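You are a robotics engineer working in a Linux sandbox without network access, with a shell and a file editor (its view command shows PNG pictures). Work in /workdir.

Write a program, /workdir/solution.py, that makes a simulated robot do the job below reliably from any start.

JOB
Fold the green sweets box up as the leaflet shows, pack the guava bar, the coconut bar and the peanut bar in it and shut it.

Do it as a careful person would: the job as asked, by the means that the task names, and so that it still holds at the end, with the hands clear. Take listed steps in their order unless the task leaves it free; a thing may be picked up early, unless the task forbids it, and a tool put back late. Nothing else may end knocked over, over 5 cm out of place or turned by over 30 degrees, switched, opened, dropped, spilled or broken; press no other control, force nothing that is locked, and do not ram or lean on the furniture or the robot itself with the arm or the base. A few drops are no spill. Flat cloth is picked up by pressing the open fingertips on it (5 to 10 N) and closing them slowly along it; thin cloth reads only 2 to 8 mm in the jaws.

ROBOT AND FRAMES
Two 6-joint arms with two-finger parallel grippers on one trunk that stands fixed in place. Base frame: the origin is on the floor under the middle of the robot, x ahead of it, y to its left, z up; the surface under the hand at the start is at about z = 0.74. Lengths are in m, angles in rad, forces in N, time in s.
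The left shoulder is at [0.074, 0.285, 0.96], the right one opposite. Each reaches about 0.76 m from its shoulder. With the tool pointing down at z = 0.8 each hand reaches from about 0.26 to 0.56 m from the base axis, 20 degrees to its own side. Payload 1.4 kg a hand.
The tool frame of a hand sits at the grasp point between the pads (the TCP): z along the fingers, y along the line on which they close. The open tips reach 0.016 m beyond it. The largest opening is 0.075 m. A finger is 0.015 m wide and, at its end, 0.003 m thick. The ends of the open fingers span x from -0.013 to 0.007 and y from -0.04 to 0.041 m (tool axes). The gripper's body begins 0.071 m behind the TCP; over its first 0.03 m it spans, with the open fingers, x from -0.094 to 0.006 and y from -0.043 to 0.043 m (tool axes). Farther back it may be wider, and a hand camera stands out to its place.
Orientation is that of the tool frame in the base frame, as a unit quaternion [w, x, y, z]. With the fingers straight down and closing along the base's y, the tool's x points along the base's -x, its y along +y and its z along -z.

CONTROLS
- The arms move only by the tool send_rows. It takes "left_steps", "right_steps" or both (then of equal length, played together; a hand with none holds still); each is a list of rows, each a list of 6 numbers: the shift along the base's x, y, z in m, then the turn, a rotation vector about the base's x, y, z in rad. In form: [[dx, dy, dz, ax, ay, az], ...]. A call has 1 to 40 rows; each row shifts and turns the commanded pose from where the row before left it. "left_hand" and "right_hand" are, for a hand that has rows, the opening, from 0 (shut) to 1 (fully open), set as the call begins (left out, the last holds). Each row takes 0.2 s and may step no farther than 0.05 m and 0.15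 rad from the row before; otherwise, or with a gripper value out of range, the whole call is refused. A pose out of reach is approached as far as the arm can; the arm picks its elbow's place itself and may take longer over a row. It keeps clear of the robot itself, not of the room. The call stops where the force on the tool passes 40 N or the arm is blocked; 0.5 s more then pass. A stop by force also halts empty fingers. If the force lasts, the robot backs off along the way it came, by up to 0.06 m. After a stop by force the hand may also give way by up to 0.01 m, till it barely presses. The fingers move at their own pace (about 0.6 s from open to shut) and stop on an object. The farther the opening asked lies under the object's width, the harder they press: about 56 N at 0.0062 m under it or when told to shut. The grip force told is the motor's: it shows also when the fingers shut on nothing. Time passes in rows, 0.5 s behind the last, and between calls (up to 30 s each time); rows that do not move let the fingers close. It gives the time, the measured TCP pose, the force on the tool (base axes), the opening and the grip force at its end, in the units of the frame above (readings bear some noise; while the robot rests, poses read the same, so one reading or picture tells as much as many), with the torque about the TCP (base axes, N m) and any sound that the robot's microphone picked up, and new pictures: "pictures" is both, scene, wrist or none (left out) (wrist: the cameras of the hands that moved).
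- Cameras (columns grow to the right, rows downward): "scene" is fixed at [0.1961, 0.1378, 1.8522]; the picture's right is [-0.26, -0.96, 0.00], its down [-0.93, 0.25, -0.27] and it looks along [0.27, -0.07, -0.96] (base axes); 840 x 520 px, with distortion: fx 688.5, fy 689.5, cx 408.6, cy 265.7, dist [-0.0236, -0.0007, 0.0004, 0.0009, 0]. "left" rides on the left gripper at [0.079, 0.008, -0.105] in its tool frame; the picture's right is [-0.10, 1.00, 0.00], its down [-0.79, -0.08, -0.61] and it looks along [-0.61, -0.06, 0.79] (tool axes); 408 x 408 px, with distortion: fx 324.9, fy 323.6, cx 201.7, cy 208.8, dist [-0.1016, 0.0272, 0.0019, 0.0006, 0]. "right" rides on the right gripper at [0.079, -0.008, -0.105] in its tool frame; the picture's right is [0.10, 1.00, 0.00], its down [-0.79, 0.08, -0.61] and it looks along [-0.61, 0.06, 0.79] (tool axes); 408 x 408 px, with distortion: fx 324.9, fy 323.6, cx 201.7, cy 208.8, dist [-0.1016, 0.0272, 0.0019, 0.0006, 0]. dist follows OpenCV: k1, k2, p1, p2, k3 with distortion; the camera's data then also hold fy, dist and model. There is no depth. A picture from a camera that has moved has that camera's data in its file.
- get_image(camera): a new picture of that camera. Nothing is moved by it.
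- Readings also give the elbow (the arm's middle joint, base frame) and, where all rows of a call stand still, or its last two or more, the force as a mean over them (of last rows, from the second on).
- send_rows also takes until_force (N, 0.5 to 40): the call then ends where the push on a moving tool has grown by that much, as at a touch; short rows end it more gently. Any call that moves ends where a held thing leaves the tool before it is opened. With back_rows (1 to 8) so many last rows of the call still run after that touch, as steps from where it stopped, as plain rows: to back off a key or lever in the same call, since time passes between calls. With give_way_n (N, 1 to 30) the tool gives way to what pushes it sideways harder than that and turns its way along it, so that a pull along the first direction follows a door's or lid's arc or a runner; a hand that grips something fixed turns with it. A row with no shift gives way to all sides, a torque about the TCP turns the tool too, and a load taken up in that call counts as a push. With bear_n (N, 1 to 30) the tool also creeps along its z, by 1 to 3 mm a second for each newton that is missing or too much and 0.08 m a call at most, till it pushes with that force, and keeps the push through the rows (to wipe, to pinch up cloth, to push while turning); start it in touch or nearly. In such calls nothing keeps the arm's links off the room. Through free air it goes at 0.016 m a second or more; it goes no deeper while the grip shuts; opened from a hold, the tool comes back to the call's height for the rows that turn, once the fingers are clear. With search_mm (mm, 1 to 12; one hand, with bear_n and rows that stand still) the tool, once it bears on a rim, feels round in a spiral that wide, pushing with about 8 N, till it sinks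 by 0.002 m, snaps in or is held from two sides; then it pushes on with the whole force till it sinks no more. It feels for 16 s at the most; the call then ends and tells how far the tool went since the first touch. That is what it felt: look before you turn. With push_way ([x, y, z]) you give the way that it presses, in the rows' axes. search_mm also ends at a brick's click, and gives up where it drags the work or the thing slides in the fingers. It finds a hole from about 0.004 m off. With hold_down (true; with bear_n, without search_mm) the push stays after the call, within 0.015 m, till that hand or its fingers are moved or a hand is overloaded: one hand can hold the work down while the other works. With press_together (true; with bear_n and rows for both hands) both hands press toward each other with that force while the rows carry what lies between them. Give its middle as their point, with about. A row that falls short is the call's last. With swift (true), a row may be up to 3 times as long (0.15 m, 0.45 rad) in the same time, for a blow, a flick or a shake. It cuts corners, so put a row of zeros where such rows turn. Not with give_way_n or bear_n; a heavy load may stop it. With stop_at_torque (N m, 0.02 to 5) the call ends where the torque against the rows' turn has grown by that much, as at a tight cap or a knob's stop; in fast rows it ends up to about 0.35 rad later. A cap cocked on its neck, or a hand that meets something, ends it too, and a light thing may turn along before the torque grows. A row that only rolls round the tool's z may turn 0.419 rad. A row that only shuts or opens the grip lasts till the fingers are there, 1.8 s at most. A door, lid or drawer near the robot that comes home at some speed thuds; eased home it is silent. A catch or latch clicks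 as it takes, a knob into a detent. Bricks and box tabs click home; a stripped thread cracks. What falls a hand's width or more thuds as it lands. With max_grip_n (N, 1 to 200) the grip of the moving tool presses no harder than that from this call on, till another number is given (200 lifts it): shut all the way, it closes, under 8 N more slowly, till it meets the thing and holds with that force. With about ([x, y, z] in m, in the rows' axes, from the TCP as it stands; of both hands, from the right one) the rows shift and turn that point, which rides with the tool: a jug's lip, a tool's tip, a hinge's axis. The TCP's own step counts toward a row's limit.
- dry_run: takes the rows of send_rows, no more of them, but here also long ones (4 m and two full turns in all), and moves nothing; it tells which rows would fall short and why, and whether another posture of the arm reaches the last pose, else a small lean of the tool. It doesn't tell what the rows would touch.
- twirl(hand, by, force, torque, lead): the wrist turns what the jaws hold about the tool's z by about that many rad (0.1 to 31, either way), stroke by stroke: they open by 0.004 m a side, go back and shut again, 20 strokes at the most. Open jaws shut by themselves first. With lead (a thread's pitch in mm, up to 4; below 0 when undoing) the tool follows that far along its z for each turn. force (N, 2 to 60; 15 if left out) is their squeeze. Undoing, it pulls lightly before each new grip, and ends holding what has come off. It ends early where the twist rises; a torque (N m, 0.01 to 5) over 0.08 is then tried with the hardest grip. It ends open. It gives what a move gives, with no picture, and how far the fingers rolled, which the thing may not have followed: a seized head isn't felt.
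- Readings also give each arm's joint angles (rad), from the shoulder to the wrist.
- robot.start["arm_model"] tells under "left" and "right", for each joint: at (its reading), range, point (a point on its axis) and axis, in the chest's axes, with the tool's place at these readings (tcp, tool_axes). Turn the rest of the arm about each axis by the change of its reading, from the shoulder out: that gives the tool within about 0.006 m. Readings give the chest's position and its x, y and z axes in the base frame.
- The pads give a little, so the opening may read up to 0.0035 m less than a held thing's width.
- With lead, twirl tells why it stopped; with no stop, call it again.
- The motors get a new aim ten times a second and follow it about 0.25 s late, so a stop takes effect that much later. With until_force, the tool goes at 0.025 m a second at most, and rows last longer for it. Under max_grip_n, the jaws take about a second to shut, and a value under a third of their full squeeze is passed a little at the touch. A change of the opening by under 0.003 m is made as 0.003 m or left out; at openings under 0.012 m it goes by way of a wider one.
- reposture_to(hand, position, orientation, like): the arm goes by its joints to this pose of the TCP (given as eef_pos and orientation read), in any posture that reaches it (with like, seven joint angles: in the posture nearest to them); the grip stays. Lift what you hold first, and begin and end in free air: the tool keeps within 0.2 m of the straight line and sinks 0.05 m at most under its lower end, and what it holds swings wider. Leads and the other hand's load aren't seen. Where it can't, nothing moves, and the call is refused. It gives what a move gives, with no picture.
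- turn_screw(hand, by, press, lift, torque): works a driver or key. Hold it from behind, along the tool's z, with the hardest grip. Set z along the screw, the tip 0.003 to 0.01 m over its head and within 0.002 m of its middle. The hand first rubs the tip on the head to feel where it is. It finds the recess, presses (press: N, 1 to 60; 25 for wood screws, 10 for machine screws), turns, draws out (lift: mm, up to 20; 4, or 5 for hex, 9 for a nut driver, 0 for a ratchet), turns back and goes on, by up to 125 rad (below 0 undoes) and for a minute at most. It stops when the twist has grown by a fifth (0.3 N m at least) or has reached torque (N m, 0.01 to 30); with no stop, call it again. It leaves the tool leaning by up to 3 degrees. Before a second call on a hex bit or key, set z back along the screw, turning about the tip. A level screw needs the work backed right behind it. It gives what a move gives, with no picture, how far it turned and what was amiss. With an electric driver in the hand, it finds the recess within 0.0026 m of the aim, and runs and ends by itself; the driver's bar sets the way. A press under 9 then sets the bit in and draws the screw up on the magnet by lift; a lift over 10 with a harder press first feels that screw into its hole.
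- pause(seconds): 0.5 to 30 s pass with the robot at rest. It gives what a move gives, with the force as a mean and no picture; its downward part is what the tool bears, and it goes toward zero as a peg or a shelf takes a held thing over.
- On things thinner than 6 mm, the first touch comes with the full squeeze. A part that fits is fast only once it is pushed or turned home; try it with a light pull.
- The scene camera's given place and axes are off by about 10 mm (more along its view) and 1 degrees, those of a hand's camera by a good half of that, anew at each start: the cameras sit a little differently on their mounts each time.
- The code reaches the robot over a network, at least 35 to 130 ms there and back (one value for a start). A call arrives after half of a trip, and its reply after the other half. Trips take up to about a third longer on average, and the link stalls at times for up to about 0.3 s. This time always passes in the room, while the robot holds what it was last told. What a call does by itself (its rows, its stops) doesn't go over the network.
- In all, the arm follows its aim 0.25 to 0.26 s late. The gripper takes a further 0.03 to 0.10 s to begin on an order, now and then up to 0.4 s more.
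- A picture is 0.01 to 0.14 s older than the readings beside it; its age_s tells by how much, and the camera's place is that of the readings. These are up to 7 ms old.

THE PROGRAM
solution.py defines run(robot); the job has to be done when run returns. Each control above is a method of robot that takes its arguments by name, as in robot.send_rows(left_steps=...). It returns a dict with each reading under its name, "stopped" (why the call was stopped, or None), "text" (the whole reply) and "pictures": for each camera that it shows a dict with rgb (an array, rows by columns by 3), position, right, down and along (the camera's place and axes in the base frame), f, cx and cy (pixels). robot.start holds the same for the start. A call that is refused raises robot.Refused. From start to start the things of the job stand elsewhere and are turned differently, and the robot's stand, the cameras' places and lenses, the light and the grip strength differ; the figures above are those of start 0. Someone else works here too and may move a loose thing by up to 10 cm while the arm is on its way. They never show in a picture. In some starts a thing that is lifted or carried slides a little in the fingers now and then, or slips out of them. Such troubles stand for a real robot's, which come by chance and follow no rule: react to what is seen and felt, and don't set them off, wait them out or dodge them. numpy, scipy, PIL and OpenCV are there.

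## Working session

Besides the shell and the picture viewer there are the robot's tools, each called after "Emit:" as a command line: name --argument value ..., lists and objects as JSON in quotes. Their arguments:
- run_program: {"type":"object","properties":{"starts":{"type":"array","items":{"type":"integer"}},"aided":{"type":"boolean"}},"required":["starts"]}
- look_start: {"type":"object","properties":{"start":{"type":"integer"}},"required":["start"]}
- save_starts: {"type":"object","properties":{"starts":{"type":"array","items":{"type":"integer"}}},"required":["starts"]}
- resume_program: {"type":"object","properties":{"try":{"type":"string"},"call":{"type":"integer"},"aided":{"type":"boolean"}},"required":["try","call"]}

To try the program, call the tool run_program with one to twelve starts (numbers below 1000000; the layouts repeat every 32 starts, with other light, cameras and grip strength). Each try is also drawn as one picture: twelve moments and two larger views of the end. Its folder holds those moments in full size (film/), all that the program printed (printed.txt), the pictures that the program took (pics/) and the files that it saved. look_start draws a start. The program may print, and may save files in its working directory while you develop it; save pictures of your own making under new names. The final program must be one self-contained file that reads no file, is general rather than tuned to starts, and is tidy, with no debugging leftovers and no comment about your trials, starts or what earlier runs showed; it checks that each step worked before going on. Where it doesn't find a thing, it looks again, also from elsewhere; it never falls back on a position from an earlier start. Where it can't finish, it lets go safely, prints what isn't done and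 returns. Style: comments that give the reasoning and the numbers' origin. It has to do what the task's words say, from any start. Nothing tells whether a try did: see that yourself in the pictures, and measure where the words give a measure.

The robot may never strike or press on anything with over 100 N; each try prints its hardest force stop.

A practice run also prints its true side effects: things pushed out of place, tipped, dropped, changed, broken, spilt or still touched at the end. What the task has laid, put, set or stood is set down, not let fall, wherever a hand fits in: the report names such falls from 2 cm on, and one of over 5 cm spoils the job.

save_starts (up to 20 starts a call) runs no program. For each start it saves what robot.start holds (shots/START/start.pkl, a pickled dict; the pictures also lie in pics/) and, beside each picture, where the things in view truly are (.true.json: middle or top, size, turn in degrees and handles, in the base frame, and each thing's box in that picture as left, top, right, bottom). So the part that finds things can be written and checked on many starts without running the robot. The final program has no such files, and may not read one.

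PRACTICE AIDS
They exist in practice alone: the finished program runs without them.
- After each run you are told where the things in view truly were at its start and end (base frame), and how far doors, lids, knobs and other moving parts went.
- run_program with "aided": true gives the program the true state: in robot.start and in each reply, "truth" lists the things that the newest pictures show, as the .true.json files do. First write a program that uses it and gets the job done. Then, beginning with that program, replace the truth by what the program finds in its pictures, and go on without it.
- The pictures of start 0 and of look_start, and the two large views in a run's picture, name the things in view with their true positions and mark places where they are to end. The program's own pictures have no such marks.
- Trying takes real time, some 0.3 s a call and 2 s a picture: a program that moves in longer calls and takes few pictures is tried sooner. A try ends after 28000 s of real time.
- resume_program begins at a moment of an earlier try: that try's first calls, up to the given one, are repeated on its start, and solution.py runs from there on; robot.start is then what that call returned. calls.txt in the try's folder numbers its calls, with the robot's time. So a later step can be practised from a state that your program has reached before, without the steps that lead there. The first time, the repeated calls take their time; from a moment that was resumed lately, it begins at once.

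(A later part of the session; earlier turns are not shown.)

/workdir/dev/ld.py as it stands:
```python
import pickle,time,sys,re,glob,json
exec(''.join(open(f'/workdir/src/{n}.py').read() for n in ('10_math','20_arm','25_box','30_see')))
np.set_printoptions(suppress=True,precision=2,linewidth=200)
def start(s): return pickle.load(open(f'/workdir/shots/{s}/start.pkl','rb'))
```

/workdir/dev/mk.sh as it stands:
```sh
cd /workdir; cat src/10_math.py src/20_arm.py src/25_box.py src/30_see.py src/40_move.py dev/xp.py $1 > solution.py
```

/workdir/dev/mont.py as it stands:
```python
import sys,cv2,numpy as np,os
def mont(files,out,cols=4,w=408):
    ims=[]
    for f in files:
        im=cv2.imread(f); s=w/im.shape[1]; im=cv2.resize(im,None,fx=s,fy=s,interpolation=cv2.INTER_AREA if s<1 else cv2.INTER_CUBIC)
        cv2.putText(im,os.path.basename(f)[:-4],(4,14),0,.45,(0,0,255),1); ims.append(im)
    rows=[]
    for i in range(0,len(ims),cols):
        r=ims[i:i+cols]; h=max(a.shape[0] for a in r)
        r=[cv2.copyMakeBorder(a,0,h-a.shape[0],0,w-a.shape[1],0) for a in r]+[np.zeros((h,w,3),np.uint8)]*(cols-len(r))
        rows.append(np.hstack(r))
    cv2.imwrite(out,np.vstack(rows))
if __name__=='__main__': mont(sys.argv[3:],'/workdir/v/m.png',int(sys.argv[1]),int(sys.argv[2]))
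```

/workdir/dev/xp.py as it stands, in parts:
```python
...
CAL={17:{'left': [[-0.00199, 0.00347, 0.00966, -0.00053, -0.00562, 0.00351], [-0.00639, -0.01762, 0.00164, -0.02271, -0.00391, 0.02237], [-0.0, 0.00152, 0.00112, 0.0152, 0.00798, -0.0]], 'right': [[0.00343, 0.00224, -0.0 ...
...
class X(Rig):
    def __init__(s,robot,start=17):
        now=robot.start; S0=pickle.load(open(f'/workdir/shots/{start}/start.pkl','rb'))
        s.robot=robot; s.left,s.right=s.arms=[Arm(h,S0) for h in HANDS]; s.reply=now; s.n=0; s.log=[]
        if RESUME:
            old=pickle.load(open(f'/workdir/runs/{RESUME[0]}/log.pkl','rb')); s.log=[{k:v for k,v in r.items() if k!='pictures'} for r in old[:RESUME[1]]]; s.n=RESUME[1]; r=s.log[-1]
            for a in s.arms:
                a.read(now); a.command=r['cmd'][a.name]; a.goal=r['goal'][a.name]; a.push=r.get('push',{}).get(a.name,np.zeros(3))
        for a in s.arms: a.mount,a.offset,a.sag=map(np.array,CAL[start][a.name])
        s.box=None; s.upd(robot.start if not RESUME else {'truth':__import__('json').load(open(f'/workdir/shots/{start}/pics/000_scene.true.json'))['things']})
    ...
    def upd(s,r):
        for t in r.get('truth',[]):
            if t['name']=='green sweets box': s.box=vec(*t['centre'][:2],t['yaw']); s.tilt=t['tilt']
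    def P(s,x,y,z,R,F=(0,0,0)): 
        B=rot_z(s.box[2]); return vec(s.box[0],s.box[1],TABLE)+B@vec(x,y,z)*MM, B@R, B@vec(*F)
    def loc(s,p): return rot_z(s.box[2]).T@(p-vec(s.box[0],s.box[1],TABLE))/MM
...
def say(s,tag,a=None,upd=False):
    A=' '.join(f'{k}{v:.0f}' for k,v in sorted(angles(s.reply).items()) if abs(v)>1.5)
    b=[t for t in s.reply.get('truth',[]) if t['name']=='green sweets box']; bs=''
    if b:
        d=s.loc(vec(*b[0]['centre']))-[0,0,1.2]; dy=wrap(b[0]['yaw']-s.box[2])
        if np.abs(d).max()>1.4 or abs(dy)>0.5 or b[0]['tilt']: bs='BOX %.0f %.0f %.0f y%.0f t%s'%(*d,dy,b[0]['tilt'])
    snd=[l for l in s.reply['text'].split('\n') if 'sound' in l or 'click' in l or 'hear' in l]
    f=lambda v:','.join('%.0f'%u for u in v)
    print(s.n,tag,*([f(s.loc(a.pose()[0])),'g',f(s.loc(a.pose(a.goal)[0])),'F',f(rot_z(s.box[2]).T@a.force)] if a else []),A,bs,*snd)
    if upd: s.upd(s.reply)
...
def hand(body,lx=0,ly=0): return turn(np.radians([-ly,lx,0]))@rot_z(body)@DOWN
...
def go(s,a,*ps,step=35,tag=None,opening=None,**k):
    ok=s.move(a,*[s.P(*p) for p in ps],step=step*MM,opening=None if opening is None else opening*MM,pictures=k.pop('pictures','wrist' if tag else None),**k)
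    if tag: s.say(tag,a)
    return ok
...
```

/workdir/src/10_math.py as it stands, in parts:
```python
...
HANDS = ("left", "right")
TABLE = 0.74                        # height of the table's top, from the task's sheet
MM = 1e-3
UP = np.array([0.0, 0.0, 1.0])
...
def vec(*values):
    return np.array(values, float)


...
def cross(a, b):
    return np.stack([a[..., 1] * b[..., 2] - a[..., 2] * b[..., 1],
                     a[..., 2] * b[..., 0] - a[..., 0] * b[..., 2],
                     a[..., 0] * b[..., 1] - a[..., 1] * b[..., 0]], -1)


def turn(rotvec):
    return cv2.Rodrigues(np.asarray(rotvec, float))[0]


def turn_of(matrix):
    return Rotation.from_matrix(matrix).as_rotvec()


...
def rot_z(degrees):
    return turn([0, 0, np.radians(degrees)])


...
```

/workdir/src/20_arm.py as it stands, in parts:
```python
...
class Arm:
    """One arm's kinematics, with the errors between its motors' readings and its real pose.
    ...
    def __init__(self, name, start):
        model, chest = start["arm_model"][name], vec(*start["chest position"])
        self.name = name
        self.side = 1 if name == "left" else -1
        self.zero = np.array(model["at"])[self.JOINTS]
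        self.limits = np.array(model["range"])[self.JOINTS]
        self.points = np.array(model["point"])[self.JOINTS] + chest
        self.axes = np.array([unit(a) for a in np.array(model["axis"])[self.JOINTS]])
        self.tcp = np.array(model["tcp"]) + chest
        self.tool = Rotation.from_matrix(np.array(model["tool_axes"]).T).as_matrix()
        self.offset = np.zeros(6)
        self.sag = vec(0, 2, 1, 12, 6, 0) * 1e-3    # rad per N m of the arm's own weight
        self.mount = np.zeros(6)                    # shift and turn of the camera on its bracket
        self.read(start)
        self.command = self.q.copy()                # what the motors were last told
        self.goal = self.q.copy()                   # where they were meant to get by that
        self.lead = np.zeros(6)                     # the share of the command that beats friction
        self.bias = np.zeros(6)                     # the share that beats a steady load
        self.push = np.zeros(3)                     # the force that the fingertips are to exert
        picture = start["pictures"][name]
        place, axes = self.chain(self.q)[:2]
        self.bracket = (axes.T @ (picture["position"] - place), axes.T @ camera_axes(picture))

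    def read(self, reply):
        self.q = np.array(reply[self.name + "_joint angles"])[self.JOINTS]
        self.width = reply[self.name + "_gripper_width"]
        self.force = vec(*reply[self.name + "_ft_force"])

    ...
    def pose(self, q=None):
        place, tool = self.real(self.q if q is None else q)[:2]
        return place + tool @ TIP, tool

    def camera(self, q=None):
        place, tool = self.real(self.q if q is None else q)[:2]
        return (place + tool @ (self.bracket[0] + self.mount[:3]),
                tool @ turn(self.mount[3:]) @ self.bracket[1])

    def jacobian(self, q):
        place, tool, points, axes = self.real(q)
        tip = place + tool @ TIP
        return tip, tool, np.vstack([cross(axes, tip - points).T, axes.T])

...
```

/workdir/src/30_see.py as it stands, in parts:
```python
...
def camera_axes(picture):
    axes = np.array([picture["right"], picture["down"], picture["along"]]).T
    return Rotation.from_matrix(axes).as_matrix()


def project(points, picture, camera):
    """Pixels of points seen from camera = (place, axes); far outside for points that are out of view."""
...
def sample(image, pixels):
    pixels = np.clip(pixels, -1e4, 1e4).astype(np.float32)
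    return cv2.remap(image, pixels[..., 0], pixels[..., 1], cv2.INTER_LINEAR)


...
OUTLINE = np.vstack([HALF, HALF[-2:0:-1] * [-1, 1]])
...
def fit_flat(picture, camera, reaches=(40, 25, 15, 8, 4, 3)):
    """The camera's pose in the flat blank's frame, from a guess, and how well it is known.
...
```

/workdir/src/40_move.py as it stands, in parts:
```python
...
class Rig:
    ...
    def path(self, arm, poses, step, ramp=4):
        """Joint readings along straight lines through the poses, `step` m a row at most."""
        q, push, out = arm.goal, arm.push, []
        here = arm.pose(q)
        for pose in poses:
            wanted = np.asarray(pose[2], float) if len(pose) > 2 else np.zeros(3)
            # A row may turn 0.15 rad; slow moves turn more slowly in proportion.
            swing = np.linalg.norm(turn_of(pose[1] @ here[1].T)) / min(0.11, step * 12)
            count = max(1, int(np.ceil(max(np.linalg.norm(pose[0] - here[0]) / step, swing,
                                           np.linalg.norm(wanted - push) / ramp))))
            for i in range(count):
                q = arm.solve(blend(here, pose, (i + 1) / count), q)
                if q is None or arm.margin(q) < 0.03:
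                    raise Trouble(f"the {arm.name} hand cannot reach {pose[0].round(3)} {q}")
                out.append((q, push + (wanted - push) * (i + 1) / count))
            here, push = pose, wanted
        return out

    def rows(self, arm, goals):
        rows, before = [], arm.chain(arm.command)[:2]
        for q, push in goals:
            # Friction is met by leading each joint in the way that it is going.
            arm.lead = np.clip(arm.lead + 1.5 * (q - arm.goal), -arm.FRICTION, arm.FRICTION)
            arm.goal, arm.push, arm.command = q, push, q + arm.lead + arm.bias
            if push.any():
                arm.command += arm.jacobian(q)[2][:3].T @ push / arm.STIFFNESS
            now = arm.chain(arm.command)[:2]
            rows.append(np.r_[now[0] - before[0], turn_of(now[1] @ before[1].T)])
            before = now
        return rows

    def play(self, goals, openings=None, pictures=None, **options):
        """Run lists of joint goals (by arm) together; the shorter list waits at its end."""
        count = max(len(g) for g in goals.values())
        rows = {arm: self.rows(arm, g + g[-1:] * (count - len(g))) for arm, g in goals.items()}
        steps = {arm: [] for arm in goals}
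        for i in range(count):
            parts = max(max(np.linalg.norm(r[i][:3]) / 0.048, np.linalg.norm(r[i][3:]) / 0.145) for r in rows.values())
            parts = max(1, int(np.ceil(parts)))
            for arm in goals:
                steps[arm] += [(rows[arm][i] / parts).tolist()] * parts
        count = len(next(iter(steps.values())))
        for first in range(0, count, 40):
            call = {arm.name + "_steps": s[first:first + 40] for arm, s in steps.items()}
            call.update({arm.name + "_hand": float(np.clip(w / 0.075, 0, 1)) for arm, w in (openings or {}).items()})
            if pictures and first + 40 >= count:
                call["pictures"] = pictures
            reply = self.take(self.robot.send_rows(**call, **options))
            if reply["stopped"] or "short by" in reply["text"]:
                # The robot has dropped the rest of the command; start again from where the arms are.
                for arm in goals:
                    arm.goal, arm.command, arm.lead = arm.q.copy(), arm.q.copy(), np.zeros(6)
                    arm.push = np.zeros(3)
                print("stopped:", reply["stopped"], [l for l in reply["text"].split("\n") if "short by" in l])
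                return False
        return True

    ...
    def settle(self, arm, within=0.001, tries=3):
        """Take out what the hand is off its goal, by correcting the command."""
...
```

View /workdir/start0/pics/000_scene.png

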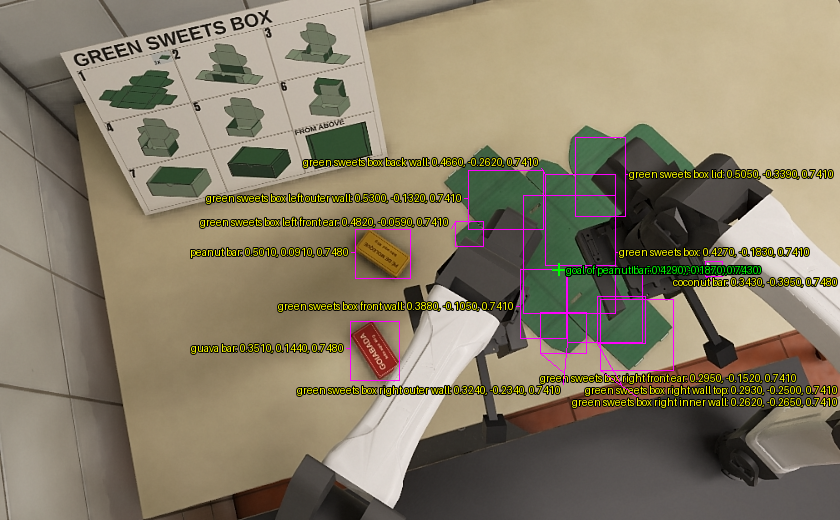

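```bash
cd /workdir && python3 - <<'E'
import re
s=open('src/40_move.py').read()
s=s.replace("wanted = np.asarray(pose[2], float) if len(pose) > 2 else np.zeros(3)","wanted = np.r_[pose[2], np.zeros(3)][:6] if len(pose) > 2 else np.zeros(6)")
s=s.replace("arm.jacobian(q)[2][:3].T @ push","arm.jacobian(q)[2].T @ push").replace("arm.push = np.zeros(3)","arm.push = np.zeros(6)")
open('src/40_move.py','w').write(s)
s=open('src/20_arm.py').read()
s=s.replace("self.push = np.zeros(3)                     # the force that the fingertips are to exert","self.push = np.zeros(6)                     # force and torque that the fingertips are to exert")
open('src/20_arm.py','w').write(s)
s=open('dev/xp.py').read()
s=s.replace("get(a.name,np.zeros(3))","get(a.name,np.zeros(6))")
s=s.replace("B@R, B@vec(*F)","B@R, (vec(*F).reshape(-1,3)@B.T).ravel()")
open('dev/xp.py','w').write(s)
E
cat > dev/e7.py <<'E'
def pry(x,a,edge,out,body,top=30,pitch=0,F=22,grip=8,tag='pry'):
    edge,out=vec(*edge,0),vec(*out,0); ax=cross(out,UP)
    heel=edge-out*72+UP*3
    H0=turn(out*np.radians(pitch))@hand(body)
    def at(t,dz=0,F=0,share=.5):
        T=turn(ax*np.radians(t)); p=heel+T@out*37.5+UP*dz
        f=-F*UP; return (*p,T@H0,np.r_[f,cross(-(T@out)*.0375*(2*share-1),f)])
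    x.go(a,at(-2.3,30),opening=75)
    x.go(a,at(-2.3,4),at(-2.3,-1),at(-2.3,-1,F),step=6,tag=tag+' down')
    x.go(a,at(-2.3,-1,F),opening=64,max_grip_n=grip,wait=6,tag=tag+' grip'); print('   w',a.width,x.reply[a.name+'_grip_force'])
    x.go(a,at(-2.3,-1,F,1),at(5,-1,F,1.1),step=3,tag=tag+' 5'); print('   w',a.width)
    x.go(a,at(top/2,-1,F,1.1),at(top,-1,F,1.1),step=5,tag=tag+' top'); print('   w',a.width)
    x.go(a,at(top,-1,F*.5,1),opening=75,max_grip_n=200,wait=2)
    x.go(a,at(top,0),at(top,40),at(0,60),step=15,tag=tag+' off')
def exp(x):
    L,R=x.left,x.right
    x.go(L,(-200,0,150,hand(80)),opening=75); x.go(R,(150,-30,150,hand(120)),opening=75)
    x.go(R,(35,-85,60,hand(180)))
    pry(x,R,(35,-119.4),(0,-1),180,tag='front'); x.upd(x.reply)
    x.go(R,(180,0,80,hand(90)))
    pry(x,R,(214.6,0),(1,0),90,tag='RI'); x.upd(x.reply)
    x.go(R,(200,0,150,hand(90)))
    pry(x,L,(-214.6,0),(-1,0),90,tag='LI'); x.upd(x.reply)
E
sh dev/mk.sh dev/e7.py
```

```text
(no output)
```

Emit:
run_program --starts '[17]' --aided true

```text
start 17: the program crashed; ended at 24 s after 9 calls; force stops 0; side effects: db box is still touched; picture: runs/023_start17/film.png
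truly, at the start (base frame, m): green sweets box middle [0.395, -0.019, 0.741], turned -77.0 degrees; guava bar middle [0.415, 0.344, 0.748], turned -132.0 degrees; green sweets box inside top [0.399, -0.018, 0.743], turned -77.0 degrees; coconut bar middle [0.385, -0.31, 0.748], turned 76.0 degrees; peanut bar middle [0.527, 0.275, 0.748], turned -89.0 degrees; green sweets box front wall middle [0.31, -0.039, 0.741], turned to 0.0 degrees (shut 90.0, open 0.0); green sweets box right front ear middle [0.335, -0.141, 0.741], turned to -0.0 degrees (shut 90.0, open 0.0); green sweets box left front ear middle [0.287, 0.063, 0.741], turned to -0.0 degrees (shut 90.0, open 0.0); green sweets box right outer wall middle [0.421, -0.131, 0.741], turned to -0.0 degrees (shut 90.0, open 0.0); green sweets box right wall top middle [0.429, -0.165, 0.741], turned to 0.0 degrees (shut 90.0, open 0.0); green sweets box left outer wall middle [0.369, 0.093, 0.741], turned to -0.0 degrees (shut 90.0, open 0.0); green sweets box right inner wall middle [0.437, -0.199, 0.741], turned to 0.0 degrees (shut 90.0, open 0.0); green sweets box left wall top middle [0.361, 0.127, 0.741], turned to 0.0 degrees (shut 90.0, open 0.0); green sweets box back wall middle [0.481, 0.001, 0.741], turned to -0.0 degrees (shut 90.0, open 0.0); green sweets box right back ear middle [0.503, -0.102, 0.741], turned to 0.0 degrees (shut 90.0, open 0.0); green sweets box left inner wall middle [0.354, 0.16, 0.741], turned to 0.0 degrees (shut 90.0, open 0.0)
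truly, at the end (base frame, m): green sweets box middle [0.393, -0.02, 0.742], turned -77.0 degrees; guava bar middle [0.415, 0.344, 0.748], turned -132.0 degrees; coconut bar middle [0.385, -0.31, 0.748], turned 76.0 degrees; peanut bar middle [0.527, 0.275, 0.748], turned -89.0 degrees; green sweets box front wall middle [0.307, -0.039, 0.742], turned to 0.4 degrees (shut 90.0, open 0.0); green sweets box right front ear middle [0.331, -0.141, 0.742], turned to 0.0 degrees (shut 90.0, open 0.0); green sweets box right outer wall middle [0.418, -0.132, 0.742], turned to 0.2 degrees (shut 90.0, open 0.0); green sweets box left front ear middle [0.285, 0.063, 0.742], turned to 0.0 degrees (shut 90.0, open 0.0); green sweets box left inner wall middle [0.352, 0.16, 0.742], turned to -0.0 degrees (shut 90.0, open 0.0); green sweets box left wall top middle [0.359, 0.126, 0.742], turned to -0.0 degrees (shut 90.0, open 0.0); green sweets box right inner wall middle [0.433, -0.199, 0.742], turned to -0.0 degrees (shut 90.0, open 0.0); green sweets box left outer wall middle [0.367, 0.092, 0.742], turned to 0.2 degrees (shut 90.0, open 0.0); green sweets box back wall middle [0.479, 0.0, 0.742], turned to -0.1 degrees (shut 90.0, open 0.0); green sweets box left back ear middle [0.454, 0.102, 0.742], turned to 0.0 degrees (shut 90.0, open 0.0); green sweets box lid middle [0.563, 0.019, 0.742], turned to 0.0 degrees (shut 90.0, open 0.0); green sweets box left lid wing middle [0.542, 0.112, 0.742], turned to 0.0 degrees (shut 90.0, open 0.0)
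truly, parts that move: green sweets box front wall turns from 90 (shut) to 0 (open) degrees: 0 at the start, 0 to 0.4 on the way, 0.4 at the end; green sweets box right front ear turns from 90 (shut) to 0 (open) degrees: -0 at the start, -0 to -0 on the way, 0 at the end; green sweets box left front ear turns from 90 (shut) to 0 (open) degrees: -0 at the start, -0 to -0 on the way, 0 at the end; green sweets box right outer wall turns from 90 (shut) to 0 (open) degrees: -0 at the start, -0 to 0.2 on the way, 0.2 at the end; green sweets box right wall top turns from 90 (shut) to 0 (open) degrees: 0 at the start, 0 to 0 on the way, 0 at the end; green sweets box left outer wall turns from 90 (shut) to 0 (open) degrees: -0 at the start, -0 to 0.2 on the way, 0.2 at the end; green sweets box right inner wall turns from 90 (shut) to 0 (open) degrees: 0 at the start, 0 to 0 on the way, -0 at the end; green sweets box left wall top turns from 90 (shut) to 0 (open) degrees: 0 at the start, 0 to 0 on the way, -0 at the end
5 front down 37,-89,0 g 35,-85,0 F -1,1,24  
6 front grip 38,-89,0 g 35,-85,0 F -0,-1,26  BOX 1 -2 1 y0 t0
   w 0.0696 5.5
7 front 5 38,-87,5 g 35,-85,5 F 1,-1,23  BOX 1 -2 1 y0 t0
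   w 0.0633
8 front top 36,-78,17 g 35,-80,21 F 1,-1,23  BOX 1 -2 1 y0 t0
   w 0.0626
Traceback (most recent call last):
  File "solution.py", line 518, in run
    try: exp(x)
         ~~~^^^
  File "solution.py", line 586, in exp
    pry(x,R,(35,-119.4),(0,-1),180,tag='front'); x.upd(x.reply)
    ~~~^^^^^^^^^^^^^^^^^^^^^^^^^^^^^^^^^^^^^^^^
  File "solution.py", line 581, in pry
    x.go(a,at(top,0),at(top,40),at(0,60),step=15,tag=tag+' off')
    ~~~~^^^^^^^^^^^^^^^^^^^^^^^^^^^^^^^^^^^^^^^^^^^^^^^^^^^^^^^^
  File "solution.py", line 539, in go
    ok=s.move(a,*[s.P(*p) for p in ps],step=step*MM,opening=None if opening is None else opening*MM,pictures=k.pop('pictures','wrist' if tag else None),**k)
  File "solution.py", line 467, in move
    goals = self.path(arm, poses, step, ramp) or [(arm.goal, arm.push)]
            ~~~~~~~~~^^^^^^^^^^^^^^^^^^^^^^^^
  File "solution.py", line 422, in path
    raise Trouble(f"the {arm.name} hand cannot reach {pose[0].round(3)} {q}")
<run_path>.Trouble: the right hand cannot reach [ 0.3 -0.1  0.8] [ 0.7  1.   1.1  1.5  1.3 -1.1]
```

```bash
cd /workdir && ls runs/023_start17/pics runs/023_start17/film; python3 dev/mont.py 4 408 runs/023_start17/pics/00[5-8]_right.png 2>/dev/null || echo fail
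```

```text
runs/023_start17/film:
00_0s.png
01_0s.png
02_8s.png
03_8s.png
04_8s.png
05_18s.png
06_18s.png
07_24s.png
08_24s.png
09_24s.png
10_24s.png
11_24s.png

runs/023_start17/pics:
000_left.json
000_left.png
000_right.json
000_right.png
000_scene.json
000_scene.png
006_right.json
006_right.png
007_right.json
007_right.png
009_right.json
009_right.png
010_right.json
010_right.png
```

```bash
cd /workdir && python3 dev/mont.py 4 408 runs/023_start17/pics/0{06,07,09,10}_right.png
```

```text
(no output)
```

View /workdir/v/m.png

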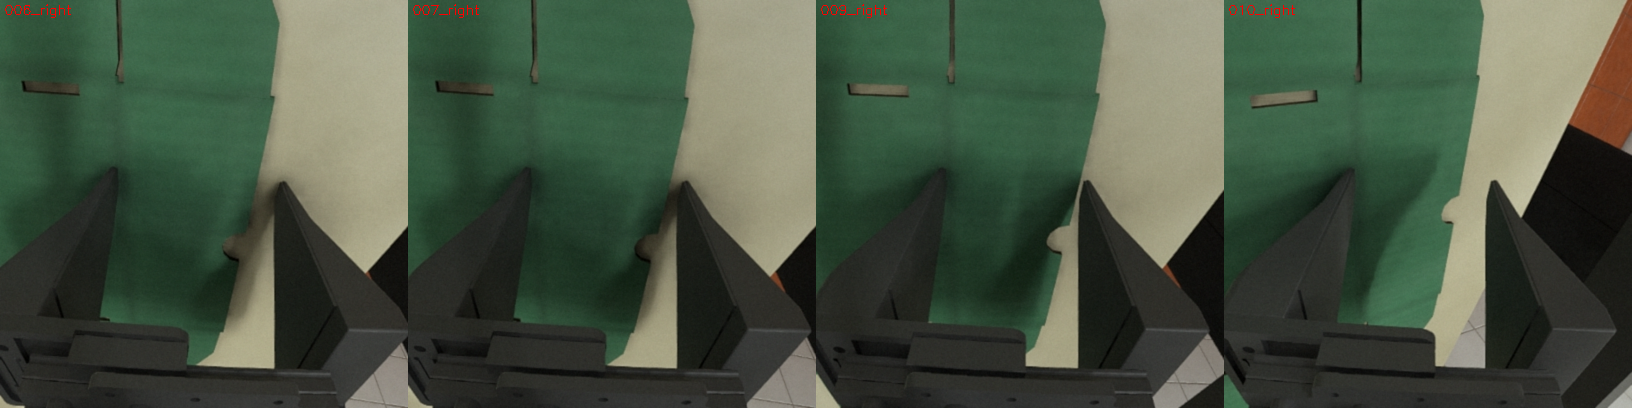

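```bash
cd /workdir && cat > dev/real.py <<'E'
exec(open('/workdir/dev/ld.py').read())
exec(open('/workdir/dev/xp.py').read().split('SHORT')[0])
np.set_printoptions(suppress=True,precision=1,linewidth=200)
S=start(17); A={h:Arm(h,S) for h in HANDS}
for h,a in A.items(): a.mount,a.offset,a.sag=map(np.array,CAL[17][h])
def real(r,h,box):
    a=A[h]; a.read(r); B=rot_z(box[2]); o=vec(box[0],box[1],TABLE)
    c=a.camera(); c=(B.T@(c[0]-o),B.T@c[1]); f=fit_flat(r['pictures'][h],c)
    p=a.pose(); p=(B.T@(p[0]-o),B.T@p[1])
    if f is None: return p,None
    d=f[0][1]@c[1].T
    return p,(f[0][0]+d@(p[0]-c[0]),d@p[1])
if __name__=='__main__':
    log=pickle.load(open(f'runs/{sys.argv[1]}/log.pkl','rb'))
    box=[.395,-.019,-77]
    for i,r in enumerate(log):
        for t in r.get('truth',[]):
            if t['name']=='green sweets box': box=[*t['centre'][:2],t['yaw']]
        for h in r.get('pictures',{}):
            if h in HANDS:
                p,q=real(r,h,box)
                print(i+1,h,p[0]/MM,'real-read',*(((q[0]-p[0])/MM,np.degrees(turn_of(q[1]@p[1].T))) if q else [None]),'F',rot_z(box[2]).T@A[h].force)
E
python3 dev/real.py 023_start17; python3 dev/real.py 022_start17; python3 dev/real.py 021_start17 | head -12
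```

```text
5 right [ 37.5 -89.4   0. ] real-read None F [-1.   1.  23.9]
6 right [ 37.1 -86.8   0.5] real-read None F [-0.2 -0.9 26.1]
7 right [ 37.1 -84.4   4.7] real-read [-0.3 -2.8  0.5] [ 0.4 -0.5 -0.1] F [ 0.7 -0.9 23.4]
8 right [ 35.8 -76.   16.9] real-read [ 0.8 -6.8  2.9] [ 1.1 -0.9  0.2] F [ 0.6 -1.5 22.7]
4 right [106.2  -1.8   1.4] real-read [-1.5 -4.5  1.9] [ 0.1  0.1 -0.4] F [ 1.  -0.7  7.7]
4 left [-106.9   -2.2    2.7] real-read [-2.7 -3.3  1.4] [-0.1 -0.3 -0.2] F [ 0.9 -0.3  7.1]
5 right [102.4  -8.4   3.9] real-read [ 0.4 -2.1 -0. ] [0.3 0.  0.3] F [0.9 6.7 3.7]
5 left [-108.2    1.3    2.4] real-read [-0.9 -6.1  2.4] [-0.6 -0.5  0.1] F [-1.8 -4.8  7.5]
6 right [ 94.7 -18.9   4.4] real-read [ 1.6 -4.8 -0.5] [ 0.1 -0.1 -0.6] F [0.2 4.6 5.3]
6 left [-107.     3.3    1.3] real-read [ 1.1 -4.9  3.8] [-0.5 -0.6 -0.5] F [-1.4 -7.3  7.6]
7 right [ 98.8 -13.1   2.2] real-read [-2.1 -7.1  1.3] [-0.4  0.1  0.1] F [-0.3 -5.8  5. ]
7 left [-104.9   -4.6    3.6] real-read [-1.8 -1.6  1.7] [ 0.3 -0.3  0.1] F [1.4 3.6 2.7]
8 right [ 94.3 -12.5   3. ] real-read [ 1.3 -5.5  0.1] [-0.1 -0.3 -0.2] F [ 2.2 -2.7  6.1]
8 left [-116.    -5.9    3.4] real-read [-0.2 -4.   1.5] [-0.1 -0.5 -0.3] F [2.2 2.1 1.8]
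9 right [102.6  -9.4   2.3] real-read [-3.2 -5.9  1. ] [-0.2  0.2  0.4] F [-1.2 -2.3  3.7]
9 left [-112.    -5.5    2.2] real-read [-3.2 -3.8  1.9] [-0.2 -0.2  0.5] F [-4.  -2.8  7.9]
10 right [108.7  -0.8  58.8] real-read [-3.  -4.4 -0. ] [0.1 0.  0.2] F [-0.4  0.6 -0.6]
10 left [-100.9    3.    57.9] real-read [-2.  -2.9  0.4] [ 0.  -0.1  0.1] F [ 0.9  0.3 -0.6]
17 right [ 31.  -76.3  50.9] real-read [-2.  -5.2 -0.4] [ 0.4 -0.8  0.2] F [ 1.7 -2.   0.2]
18 right [  34.5 -112.6   58.8] real-read [-0.  -5.  -0.2] [-0.1 -0.9  0.1] F [-2.   2.1 -1.3]
18 left [17.6 21.3 -0.4] real-read [-2.7 -2.2  7.5] [-0.  -0.2  0.6] F [-1.4  0.5 20.7]
14 right [  36.  -129.     1.6] real-read None F [ 1.8 -1.8  0. ]
15 right [  34.  -119.5    1.1] real-read None F [ 0.2 -2.5  1.6]
16 right [  32.9 -114.9    1.1] real-read None F [ 1.5 -5.9  2.6]
17 right [  33.3 -114.6    1.1] real-read None F [-0.3 -6.1  2.6]
18 right [  32.2 -113.8    1.4] real-read None F [ 0.9 -9.3  2.2]
19 right [  32.2 -113.8    1.4] real-read None F [ 0.2 -7.4 -0.6]
20 right [  32.2 -113.3    2. ] real-read None F [-0.5 -6.4 -0.8]
21 right [  32.6 -113.7    3. ] real-read None F [ 0.  -7.1 -2. ]
22 right [  32.6 -113.7    5.3] real-read None F [-1.2 -6.6 -1.6]
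23 right [  32.9 -113.5    7.3] real-read None F [ 2.3 -7.8 -2. ]
24 right [  32.7 -113.3    8.9] real-read None F [ 1.2 -6.6 -2.4]
```

```bash
cd /workdir && python3 - <<'E'
s=open('dev/xp.py').read()
s=s.replace("s.box=vec(*t['centre'][:2],t['yaw']); s.tilt","s.box=vec(*t['centre'][:2],t['yaw'])+[.0043,-.001,0]; s.tilt")
s=s.replace("d=s.loc(vec(*b[0]['centre']))-[0,0,1.2]","d=s.loc(vec(*b[0]['centre'])+[.0043,-.001,0])-[0,0,1.2]")
open('dev/xp.py','w').write(s)
E
cat > dev/e7.py <<'E'
def pry(x,a,edge,out,body,top=30,pitch=0,F=28,grip=14,tag='pry'):
    edge,out=vec(*edge,0),vec(*out,0); ax=cross(out,UP)
    heel=edge-out*70+UP*3
    H0=turn(out*np.radians(pitch))@hand(body)
    def at(t,dz=0,F=0,share=.75):
        T=turn(ax*np.radians(t)); p=heel+T@out*37.5+UP*dz
        f=-F*UP; return (*p,T@H0,np.r_[f,cross(-(T@out)*.0375*(2*share-1),f)])
    x.go(a,at(-2.3,30),opening=75)
    x.go(a,at(-2.3,5),step=8); x.settle(a)
    x.go(a,at(-2.3,-1),at(-2.3,-1,F),step=6,tag=tag+' down')
    x.go(a,at(-2.3,-1,F),opening=60,max_grip_n=grip,wait=8,tag=tag+' grip'); print('   w',a.width,x.reply[a.name+'_grip_force'])
    x.go(a,at(-2.3,-1,F,1),at(5,-1,F,1.1),step=3,tag=tag+' 5'); print('   w',a.width)
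    x.go(a,at(top/2,-1,F,1.1),at(top,-1,F,1.1),step=5,tag=tag+' top'); print('   w',a.width)
    x.go(a,at(top,-1,F*.5,1),opening=75,max_grip_n=200,wait=2)
    x.go(a,at(top,0),at(top*.7,15),at(0,60),step=15,tag=tag+' off')
def exp(x):
    L,R=x.left,x.right
    x.go(L,(-200,0,150,hand(80)),opening=75); x.go(R,(150,-30,150,hand(120)),opening=75)
    x.go(R,(-35,-85,60,hand(180)))
    pry(x,R,(-35,-119.4),(0,-1),180,top=26,tag='front'); x.upd(x.reply)
    x.go(R,(180,0,80,hand(90)))
    pry(x,R,(214.6,0),(1,0),90,tag='RI'); x.upd(x.reply)
    x.go(R,(200,0,150,hand(90)))
    pry(x,L,(-214.6,0),(-1,0),90,tag='LI'); x.upd(x.reply)
E
sh dev/mk.sh dev/e7.py
```

```text
(no output)
```

Emit:
run_program --starts '[17]' --aided true

```text
start 17: the program ran to its end; ended at 67 s after 34 calls; force stops 0; side effects: none; picture: runs/024_start17/film.png
truly, at the start (base frame, m): green sweets box middle [0.395, -0.019, 0.741], turned -77.0 degrees; guava bar middle [0.415, 0.344, 0.748], turned -132.0 degrees; green sweets box inside top [0.399, -0.018, 0.743], turned -77.0 degrees; coconut bar middle [0.385, -0.31, 0.748], turned 76.0 degrees; peanut bar middle [0.527, 0.275, 0.748], turned -89.0 degrees; green sweets box front wall middle [0.31, -0.039, 0.741], turned to 0.0 degrees (shut 90.0, open 0.0); green sweets box right front ear middle [0.335, -0.141, 0.741], turned to -0.0 degrees (shut 90.0, open 0.0); green sweets box left front ear middle [0.287, 0.063, 0.741], turned to -0.0 degrees (shut 90.0, open 0.0); green sweets box right outer wall middle [0.421, -0.131, 0.741], turned to -0.0 degrees (shut 90.0, open 0.0); green sweets box right wall top middle [0.429, -0.165, 0.741], turned to 0.0 degrees (shut 90.0, open 0.0); green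 sweets box left outer wall middle [0.369, 0.093, 0.741], turned to -0.0 degrees (shut 90.0, open 0.0); green sweets box right inner wall middle [0.437, -0.199, 0.741], turned to 0.0 degrees (shut 90.0, open 0.0); green sweets box left wall top middle [0.361, 0.127, 0.741], turned to 0.0 degrees (shut 90.0, open 0.0); green sweets box back wall middle [0.481, 0.001, 0.741], turned to -0.0 degrees (shut 90.0, open 0.0); green sweets box right back ear middle [0.503, -0.102, 0.741], turned to 0.0 degrees (shut 90.0, open 0.0); green sweets box left inner wall middle [0.354, 0.16, 0.741], turned to 0.0 degrees (shut 90.0, open 0.0)
truly, at the end (base frame, m): green sweets box middle [0.395, -0.02, 0.742], turned -77.0 degrees; guava bar middle [0.415, 0.344, 0.748], turned -132.0 degrees; green sweets box inside top [0.399, -0.019, 0.743], turned -77.0 degrees; coconut bar middle [0.385, -0.31, 0.748], turned 76.0 degrees; peanut bar middle [0.527, 0.275, 0.748], turned -89.0 degrees; green sweets box left inner wall middle [0.353, 0.159, 0.747], turned to 9.7 degrees (shut 90.0, open 0.0); green sweets box left wall top middle [0.361, 0.126, 0.742], turned to 0.9 degrees (shut 90.0, open 0.0); green sweets box left outer wall middle [0.369, 0.092, 0.742], turned to -0.0 degrees (shut 90.0, open 0.0); green sweets box left back ear middle [0.456, 0.102, 0.742], turned to 0.0 degrees (shut 90.0, open 0.0); green sweets box left front ear middle [0.287, 0.063, 0.742], turned to 0.0 degrees (shut 90.0, open 0.0); green sweets box right inner wall middle [0.436, -0.198, 0.747], turned to 9.3 degrees (shut 90.0, open 0.0); green sweets box right wall top middle [0.429, -0.166, 0.742], turned to 0.9 degrees (shut 90.0, open 0.0); green sweets box right outer wall middle [0.421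, -0.132, 0.742], turned to -0.0 degrees (shut 90.0, open 0.0); green sweets box left lid wing middle [0.544, 0.113, 0.742], turned to 0.0 degrees (shut 90.0, open 0.0); green sweets box right front ear middle [0.334, -0.141, 0.742], turned to -0.0 degrees (shut 90.0, open 0.0); green sweets box right back ear middle [0.503, -0.102, 0.742], turned to 0.0 degrees (shut 90.0, open 0.0)
truly, parts that move: green sweets box front wall turns from 90 (shut) to 0 (open) degrees: 0 at the start, 0 to 0.1 on the way, 0.1 at the end; green sweets box right front ear turns from 90 (shut) to 0 (open) degrees: -0 at the start, -0 to -0 on the way, -0 at the end; green sweets box left front ear turns from 90 (shut) to 0 (open) degrees: -0 at the start, -0 to -0 on the way, 0 at the end; green sweets box right outer wall turns from 90 (shut) to 0 (open) degrees: -0 at the start, -0.2 to -0 on the way, -0 at the end; green sweets box right wall top turns from 90 (shut) to 0 (open) degrees: 0 at the start, 0 to 5.6 on the way, 0.9 at the end; green sweets box left outer wall turns from 90 (shut) to 0 (open) degrees: -0 at the start, -0.2 to -0 on the way, -0 at the end; green sweets box right inner wall turns from 90 (shut) to 0 (open) degrees: 0 at the start, 0 to 30.6 on the way, 9.3 at the end; green sweets box left wall top turns from 90 (shut) to 0 (open) degrees: 0 at the start, 0 to 4.3 on the way, 0.9 at the end
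stopped: None ['right hand out of reach, approached as far as the arm can: row 9 (row 9: the arm would meet the other arm; short by 0.004 m and 0.017 rad)']
stopped: None ['right hand out of reach, approached as far as the arm can: row 1 (row 1: the arm would meet the other arm; short by 0.025 m and 0.07 rad)']
stopped: None ['right hand out of reach, approached as far as the arm can: row 1 (row 1: the arm would meet the other arm; short by 0.013 m and 0.035 rad)']
stopped: None ['right hand out of reach, approached as far as the arm can: row 1 (row 1: the arm would meet the other arm; short by 0.012 m and 0.017 rad)']
6 front down -13,-83,66 g -13,-83,66 F 2,-1,1  
stopped: None ['right hand out of reach, approached as far as the arm can: row 1 (row 1: the arm would meet the other arm; short by 0.025 m and 0.035 rad)']
7 front grip -13,-82,66 g -13,-82,66 F 1,-0,1  
   w 0.0661 0.1
stopped: None ['right hand out of reach, approached as far as the arm can: row 1 (row 1: the arm would meet the other arm; short by 0.009 m and 0.017 rad)']
8 front 5 -14,-81,66 g -14,-81,66 F 0,-1,1  
   w 0.0598
stopped: None ['right hand out of reach, approached as far as the arm can: row 1 (row 1: the arm would meet the other arm; short by 0.014 m and 0.052 rad)']
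9 front top -14,-81,66 g -14,-81,66 F 0,-0,1  
   w 0.0598
stopped: None ['right hand out of reach, approached as far as the arm can: row 1 (row 1: the arm would meet the other arm; short by 0.019 m and 0.122 rad)']
stopped: None ['right hand out of reach, approached as far as the arm can: row 1 (row 1: the arm would meet the other arm; short by 0.012 m and 0.105 rad)']
11 front off -14,-81,66 g -14,-81,66 F 0,-1,0  
18 RI down 184,6,-1 g 182,-0,0 F -0,1,26  
19 RI grip 184,5,-2 g 182,-0,0 F 0,1,26  BOX 3 0 1 y0 t0
   w 0.0675 13.0
20 RI 5 183,6,3 g 182,0,5 F -1,-1,25 RI5 RT5 BOX 3 0 1 y0 t0
   w 0.0675
21 RI top 176,5,16 g 177,0,21 F 1,-1,25 RI31 RT6 BOX 3 0 1 y0 t0
   w 0.0626
23 RI off 182,4,67 g 182,0,63 F -1,0,-1 RI9 
29 LI down -185,1,-1 g -182,-0,0 F 1,1,27 RI9 
30 LI grip -185,1,-1 g -182,-0,0 F -0,-1,28 RI9 BOX -2 -1 1 y0 t0
   w 0.0693 14.1
31 LI 5 -183,2,3 g -182,0,5 F -0,-0,27 LI4 LT4 RI9 BOX -2 -1 -0 y0 t0
   w 0.0689
32 LI top -175,3,16 g -177,0,21 F -1,-1,26 LI32 LT4 RI9 BOX -2 0 1 y0 t0
   w 0.0623
34 LI off -182,3,65 g -182,0,63 F 2,1,-0 LI10 RI9
```

```bash
cd /workdir && cat > dev/top.py <<'E'
exec(open('/workdir/dev/ld.py').read())
ims=[]
for s in range(32):
    S=start(s); p=S['pictures']['scene']; cam=(p['position'],camera_axes(p))
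    k=4.0
    X,Y=np.meshgrid(np.arange(.9,.1,-k*MM),np.arange(.6,-.6,-k*MM),indexing='ij')
    px=project(np.stack([X,Y,X*0+TABLE],-1),p,cam)
    im=sample(p['rgb'],px)[...,::-1].copy()
    def P(x,y): return (int((.6-y)/k/MM),int((.9-x)/k/MM))
    o=np.array([.37,-.02]); pts=[P(*(o+rot_z(-90)[:2,:2]@q)) for q in OUTLINE]
    cv2.polylines(im,[np.array(pts)],True,(255,0,255),1)
    cv2.putText(im,str(s),(2,12),0,.45,(0,0,255),1); ims.append(im)
ims+= [ims[0]*0]*3
cv2.imwrite('v/m.png',np.vstack([np.hstack(ims[i:i+6]) for i in range(0,30,6)]))
E
python3 dev/top.py; python3 -c "
import json
print([t['name'] for t in json.load(open('/workdir/shots/3/pics/000_scene.true.json'))['things']])"
```

```text
['green sweets box', 'guava bar', 'green sweets box inside', 'coconut bar', 'peanut bar', 'green sweets box left wall top', 'green sweets box left inner wall', 'green sweets box left outer wall', 'green sweets box left back ear', 'green sweets box left front ear', 'green sweets box right front ear', 'green sweets box right outer wall', 'green sweets box right wall top', 'green sweets box left lid wing', 'green sweets box back wall', 'green sweets box right inner wall']
```

View /workdir/v/m.png

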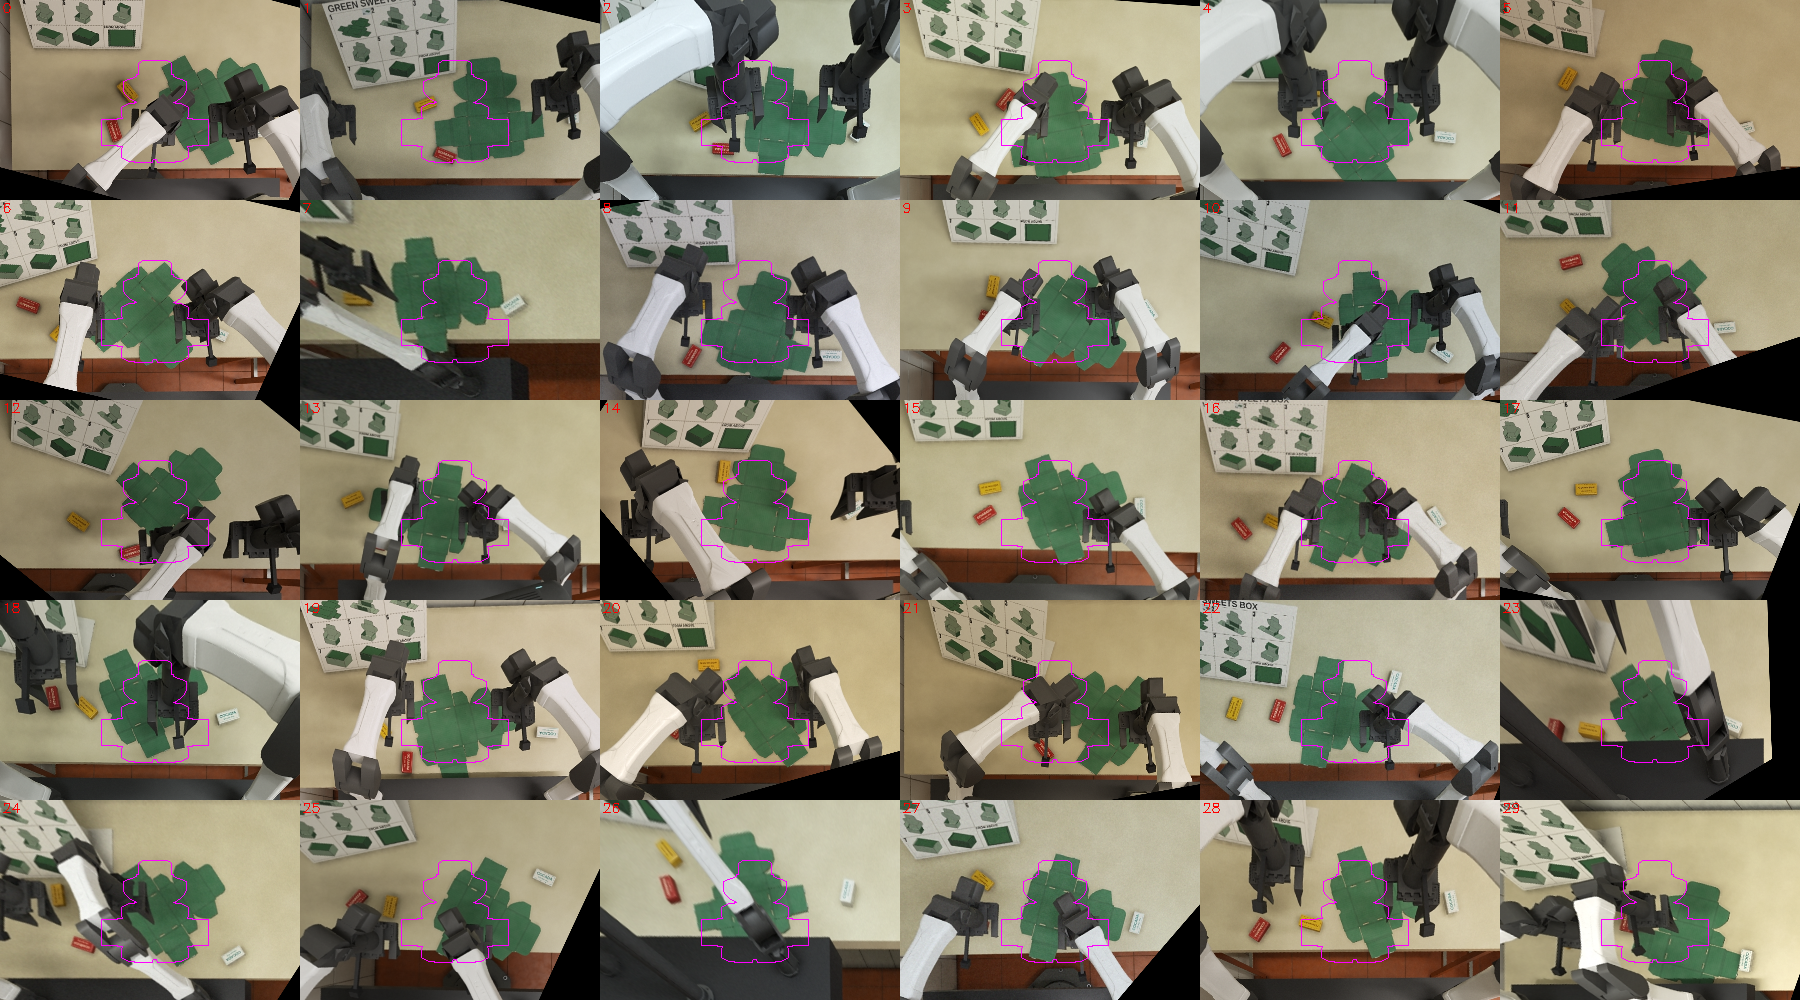

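```bash
cd /workdir && cat dev/tcal.py; python3 - <<'E'
import json
for s in range(32):
    T=json.load(open(f'/workdir/shots/{s}/pics/000_scene.true.json'))['things']
    b=[t for t in T if t['name']=='green sweets box']
    print(s,*( (b[0]['centre'][:2],b[0]['yaw']) if b else ['-']),end=' | ')
E
python3 dev/tcal.py 15 2>&1 | tail -8
```

```text
import pickle,time,sys
exec(''.join(open(f'/workdir/src/{n}.py').read() for n in ('10_math','20_arm','30_see')))
np.set_printoptions(suppress=True,precision=2,linewidth=200)
for s in (17,30,15):
    L=pickle.load(open(f'runs/004_start{s}/log.pkl','rb')); arms=[Arm(h,L[0]) for h in HANDS]
    b=L[0]['truth'][0]; blank=vec(*b['centre'][:2],b['yaw']); o=vec(*blank[:2],TABLE); B=rot_z(blank[2])
    views=[]; tips={}; t=time.time()
    for a in arms:
        P=[]
        for r in L:
            p=r.get('pictures',{}).get(a.name)
            if p is None: continue
            P.append(p); a.read(r); c=a.camera(); F=fit_flat(p,(B.T@(c[0]-o),B.T@c[1]))
            if F: views.append((a,a.q,p,*F))
        tips[a.name]=find_fingertips(P)
    t1=time.time()
    print(s,len(views),blank,calibrate(arms,views,tips,blank),t1-t,time.time()-t1)
    for a in arms: print(a.name,tips[a.name].ravel(),a.mount[:3]*1e3,np.degrees(a.mount[3:]),np.degrees(a.offset),a.sag*1e3)
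    if s==17: print({a.name:[np.round(v,5).tolist() for v in (a.mount,a.offset,a.sag)] for a in arms})
0 [0.427, -0.183] -154.0 | 1 [0.397, -0.125] -85.0 | 2 [0.416, -0.102] 175.0 | 3 [0.322, -0.055] -79.0 | 4 [0.328, -0.016] -141.0 | 5 [0.46, -0.021] -104.0 | 6 [0.502, 0.04] 132.0 | 7 [0.462, -0.012] -175.0 | 8 [0.317, -0.024] -106.0 | 9 [0.437, -0.033] 146.0 | 10 [0.439, -0.082] -175.0 | 11 [0.488, -0.058] -48.0 | 12 [0.492, -0.058] -134.0 | 13 [0.436, 0.035] -11.0 | 14 [0.419, -0.032] -101.0 | 15 [0.458, -0.019] -160.0 | 16 [0.439, 0.009] 156.0 | 17 [0.395, -0.019] -77.0 | 18 [0.484, 0.058] -156.0 | 19 [0.377, 0.029] -168.0 | 20 [0.443, -0.073] -145.0 | 21 [0.401, -0.271] -36.0 | 22 [0.448, 0.076] 170.0 | 23 [0.42, 0.0] -149.0 | 24 [0.451, -0.041] -147.0 | 25 [0.466, -0.078] 154.0 | 26 [0.419, -0.05] -79.0 | 27 [0.48, -0.034] 164.0 | 28 [0.482, -0.079] -162.0 | 29 [0.297, -0.135] -105.0 | 30 [0.432, 0.004] -106.0 | 31 [0.396, -0.047] -100.0 | right [112.61 166.25 282.92 180.75] [ 3.43  2.24 -7.76] [ 0.25  0.32 -0.14] [ 0.43 -1.25  0.46 -2.22  1.37 -0.58] [-0.    1.26  0.85 11.79  7.1   0.  ]
{'left': [[-0.00199, 0.00347, 0.00966, -0.00053, -0.00562, 0.00351], [-0.00639, -0.01762, 0.00164, -0.02271, -0.00391, 0.02237], [-0.0, 0.00152, 0.00112, 0.0152, 0.00798, -0.0]], 'right': [[0.00343, 0.00224, -0.00776, 0.00439, 0.0055, -0.00245], [0.00751, -0.02182, 0.00795, -0.03875, 0.02392, -0.01006], [-0.0, 0.00126, 0.00085, 0.01179, 0.0071, 0.0]]}
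30 36 [   0.43    0.   -106.  ] (array([   0.42,    0.01, -104.84]), np.float64(0.9080425467561603)) 3.1850016117095947 18.443275690078735
left [ 93.76 189.5  270.91 173.  ] [3.76 8.99 3.44] [-0.33 -0.74  0.07] [-1.07 -0.57  0.11  2.91  0.35 -0.82] [ 0.    1.1   2.31 12.36 11.38  0.  ]
right [110.43 172.25 278.78 187.  ] [ 7.25  3.21 -6.43] [ 0.34 -0.19 -0.13] [ 0.42 -0.44 -0.07  0.5  -1.13 -0.16] [-0.    0.94  1.22 11.47  6.01  0.  ]
15 35 [   0.46   -0.02 -160.  ] (array([   0.47,   -0.01, -158.74]), np.float64(0.9054524521420171)) 3.173720598220825 24.593992471694946
left [117.13 191.75 298.89 176.75] [ 3.07 -1.93  5.51] [ 0.11 -0.11 -0.01] [-1.49 -1.02  0.36 -1.06 -1.2   1.98] [-0.    1.71  0.08 15.87  8.46  0.  ]
right [115.32 158.75 302.58 175.75] [-6.86 -2.45  2.65] [ 0.07  0.29 -0.18] [ 1.41 -1.52  0.85 -3.87  2.06 -0.17] [ 0.    1.4  -0.8  12.66  3.74 -0.  ]
```

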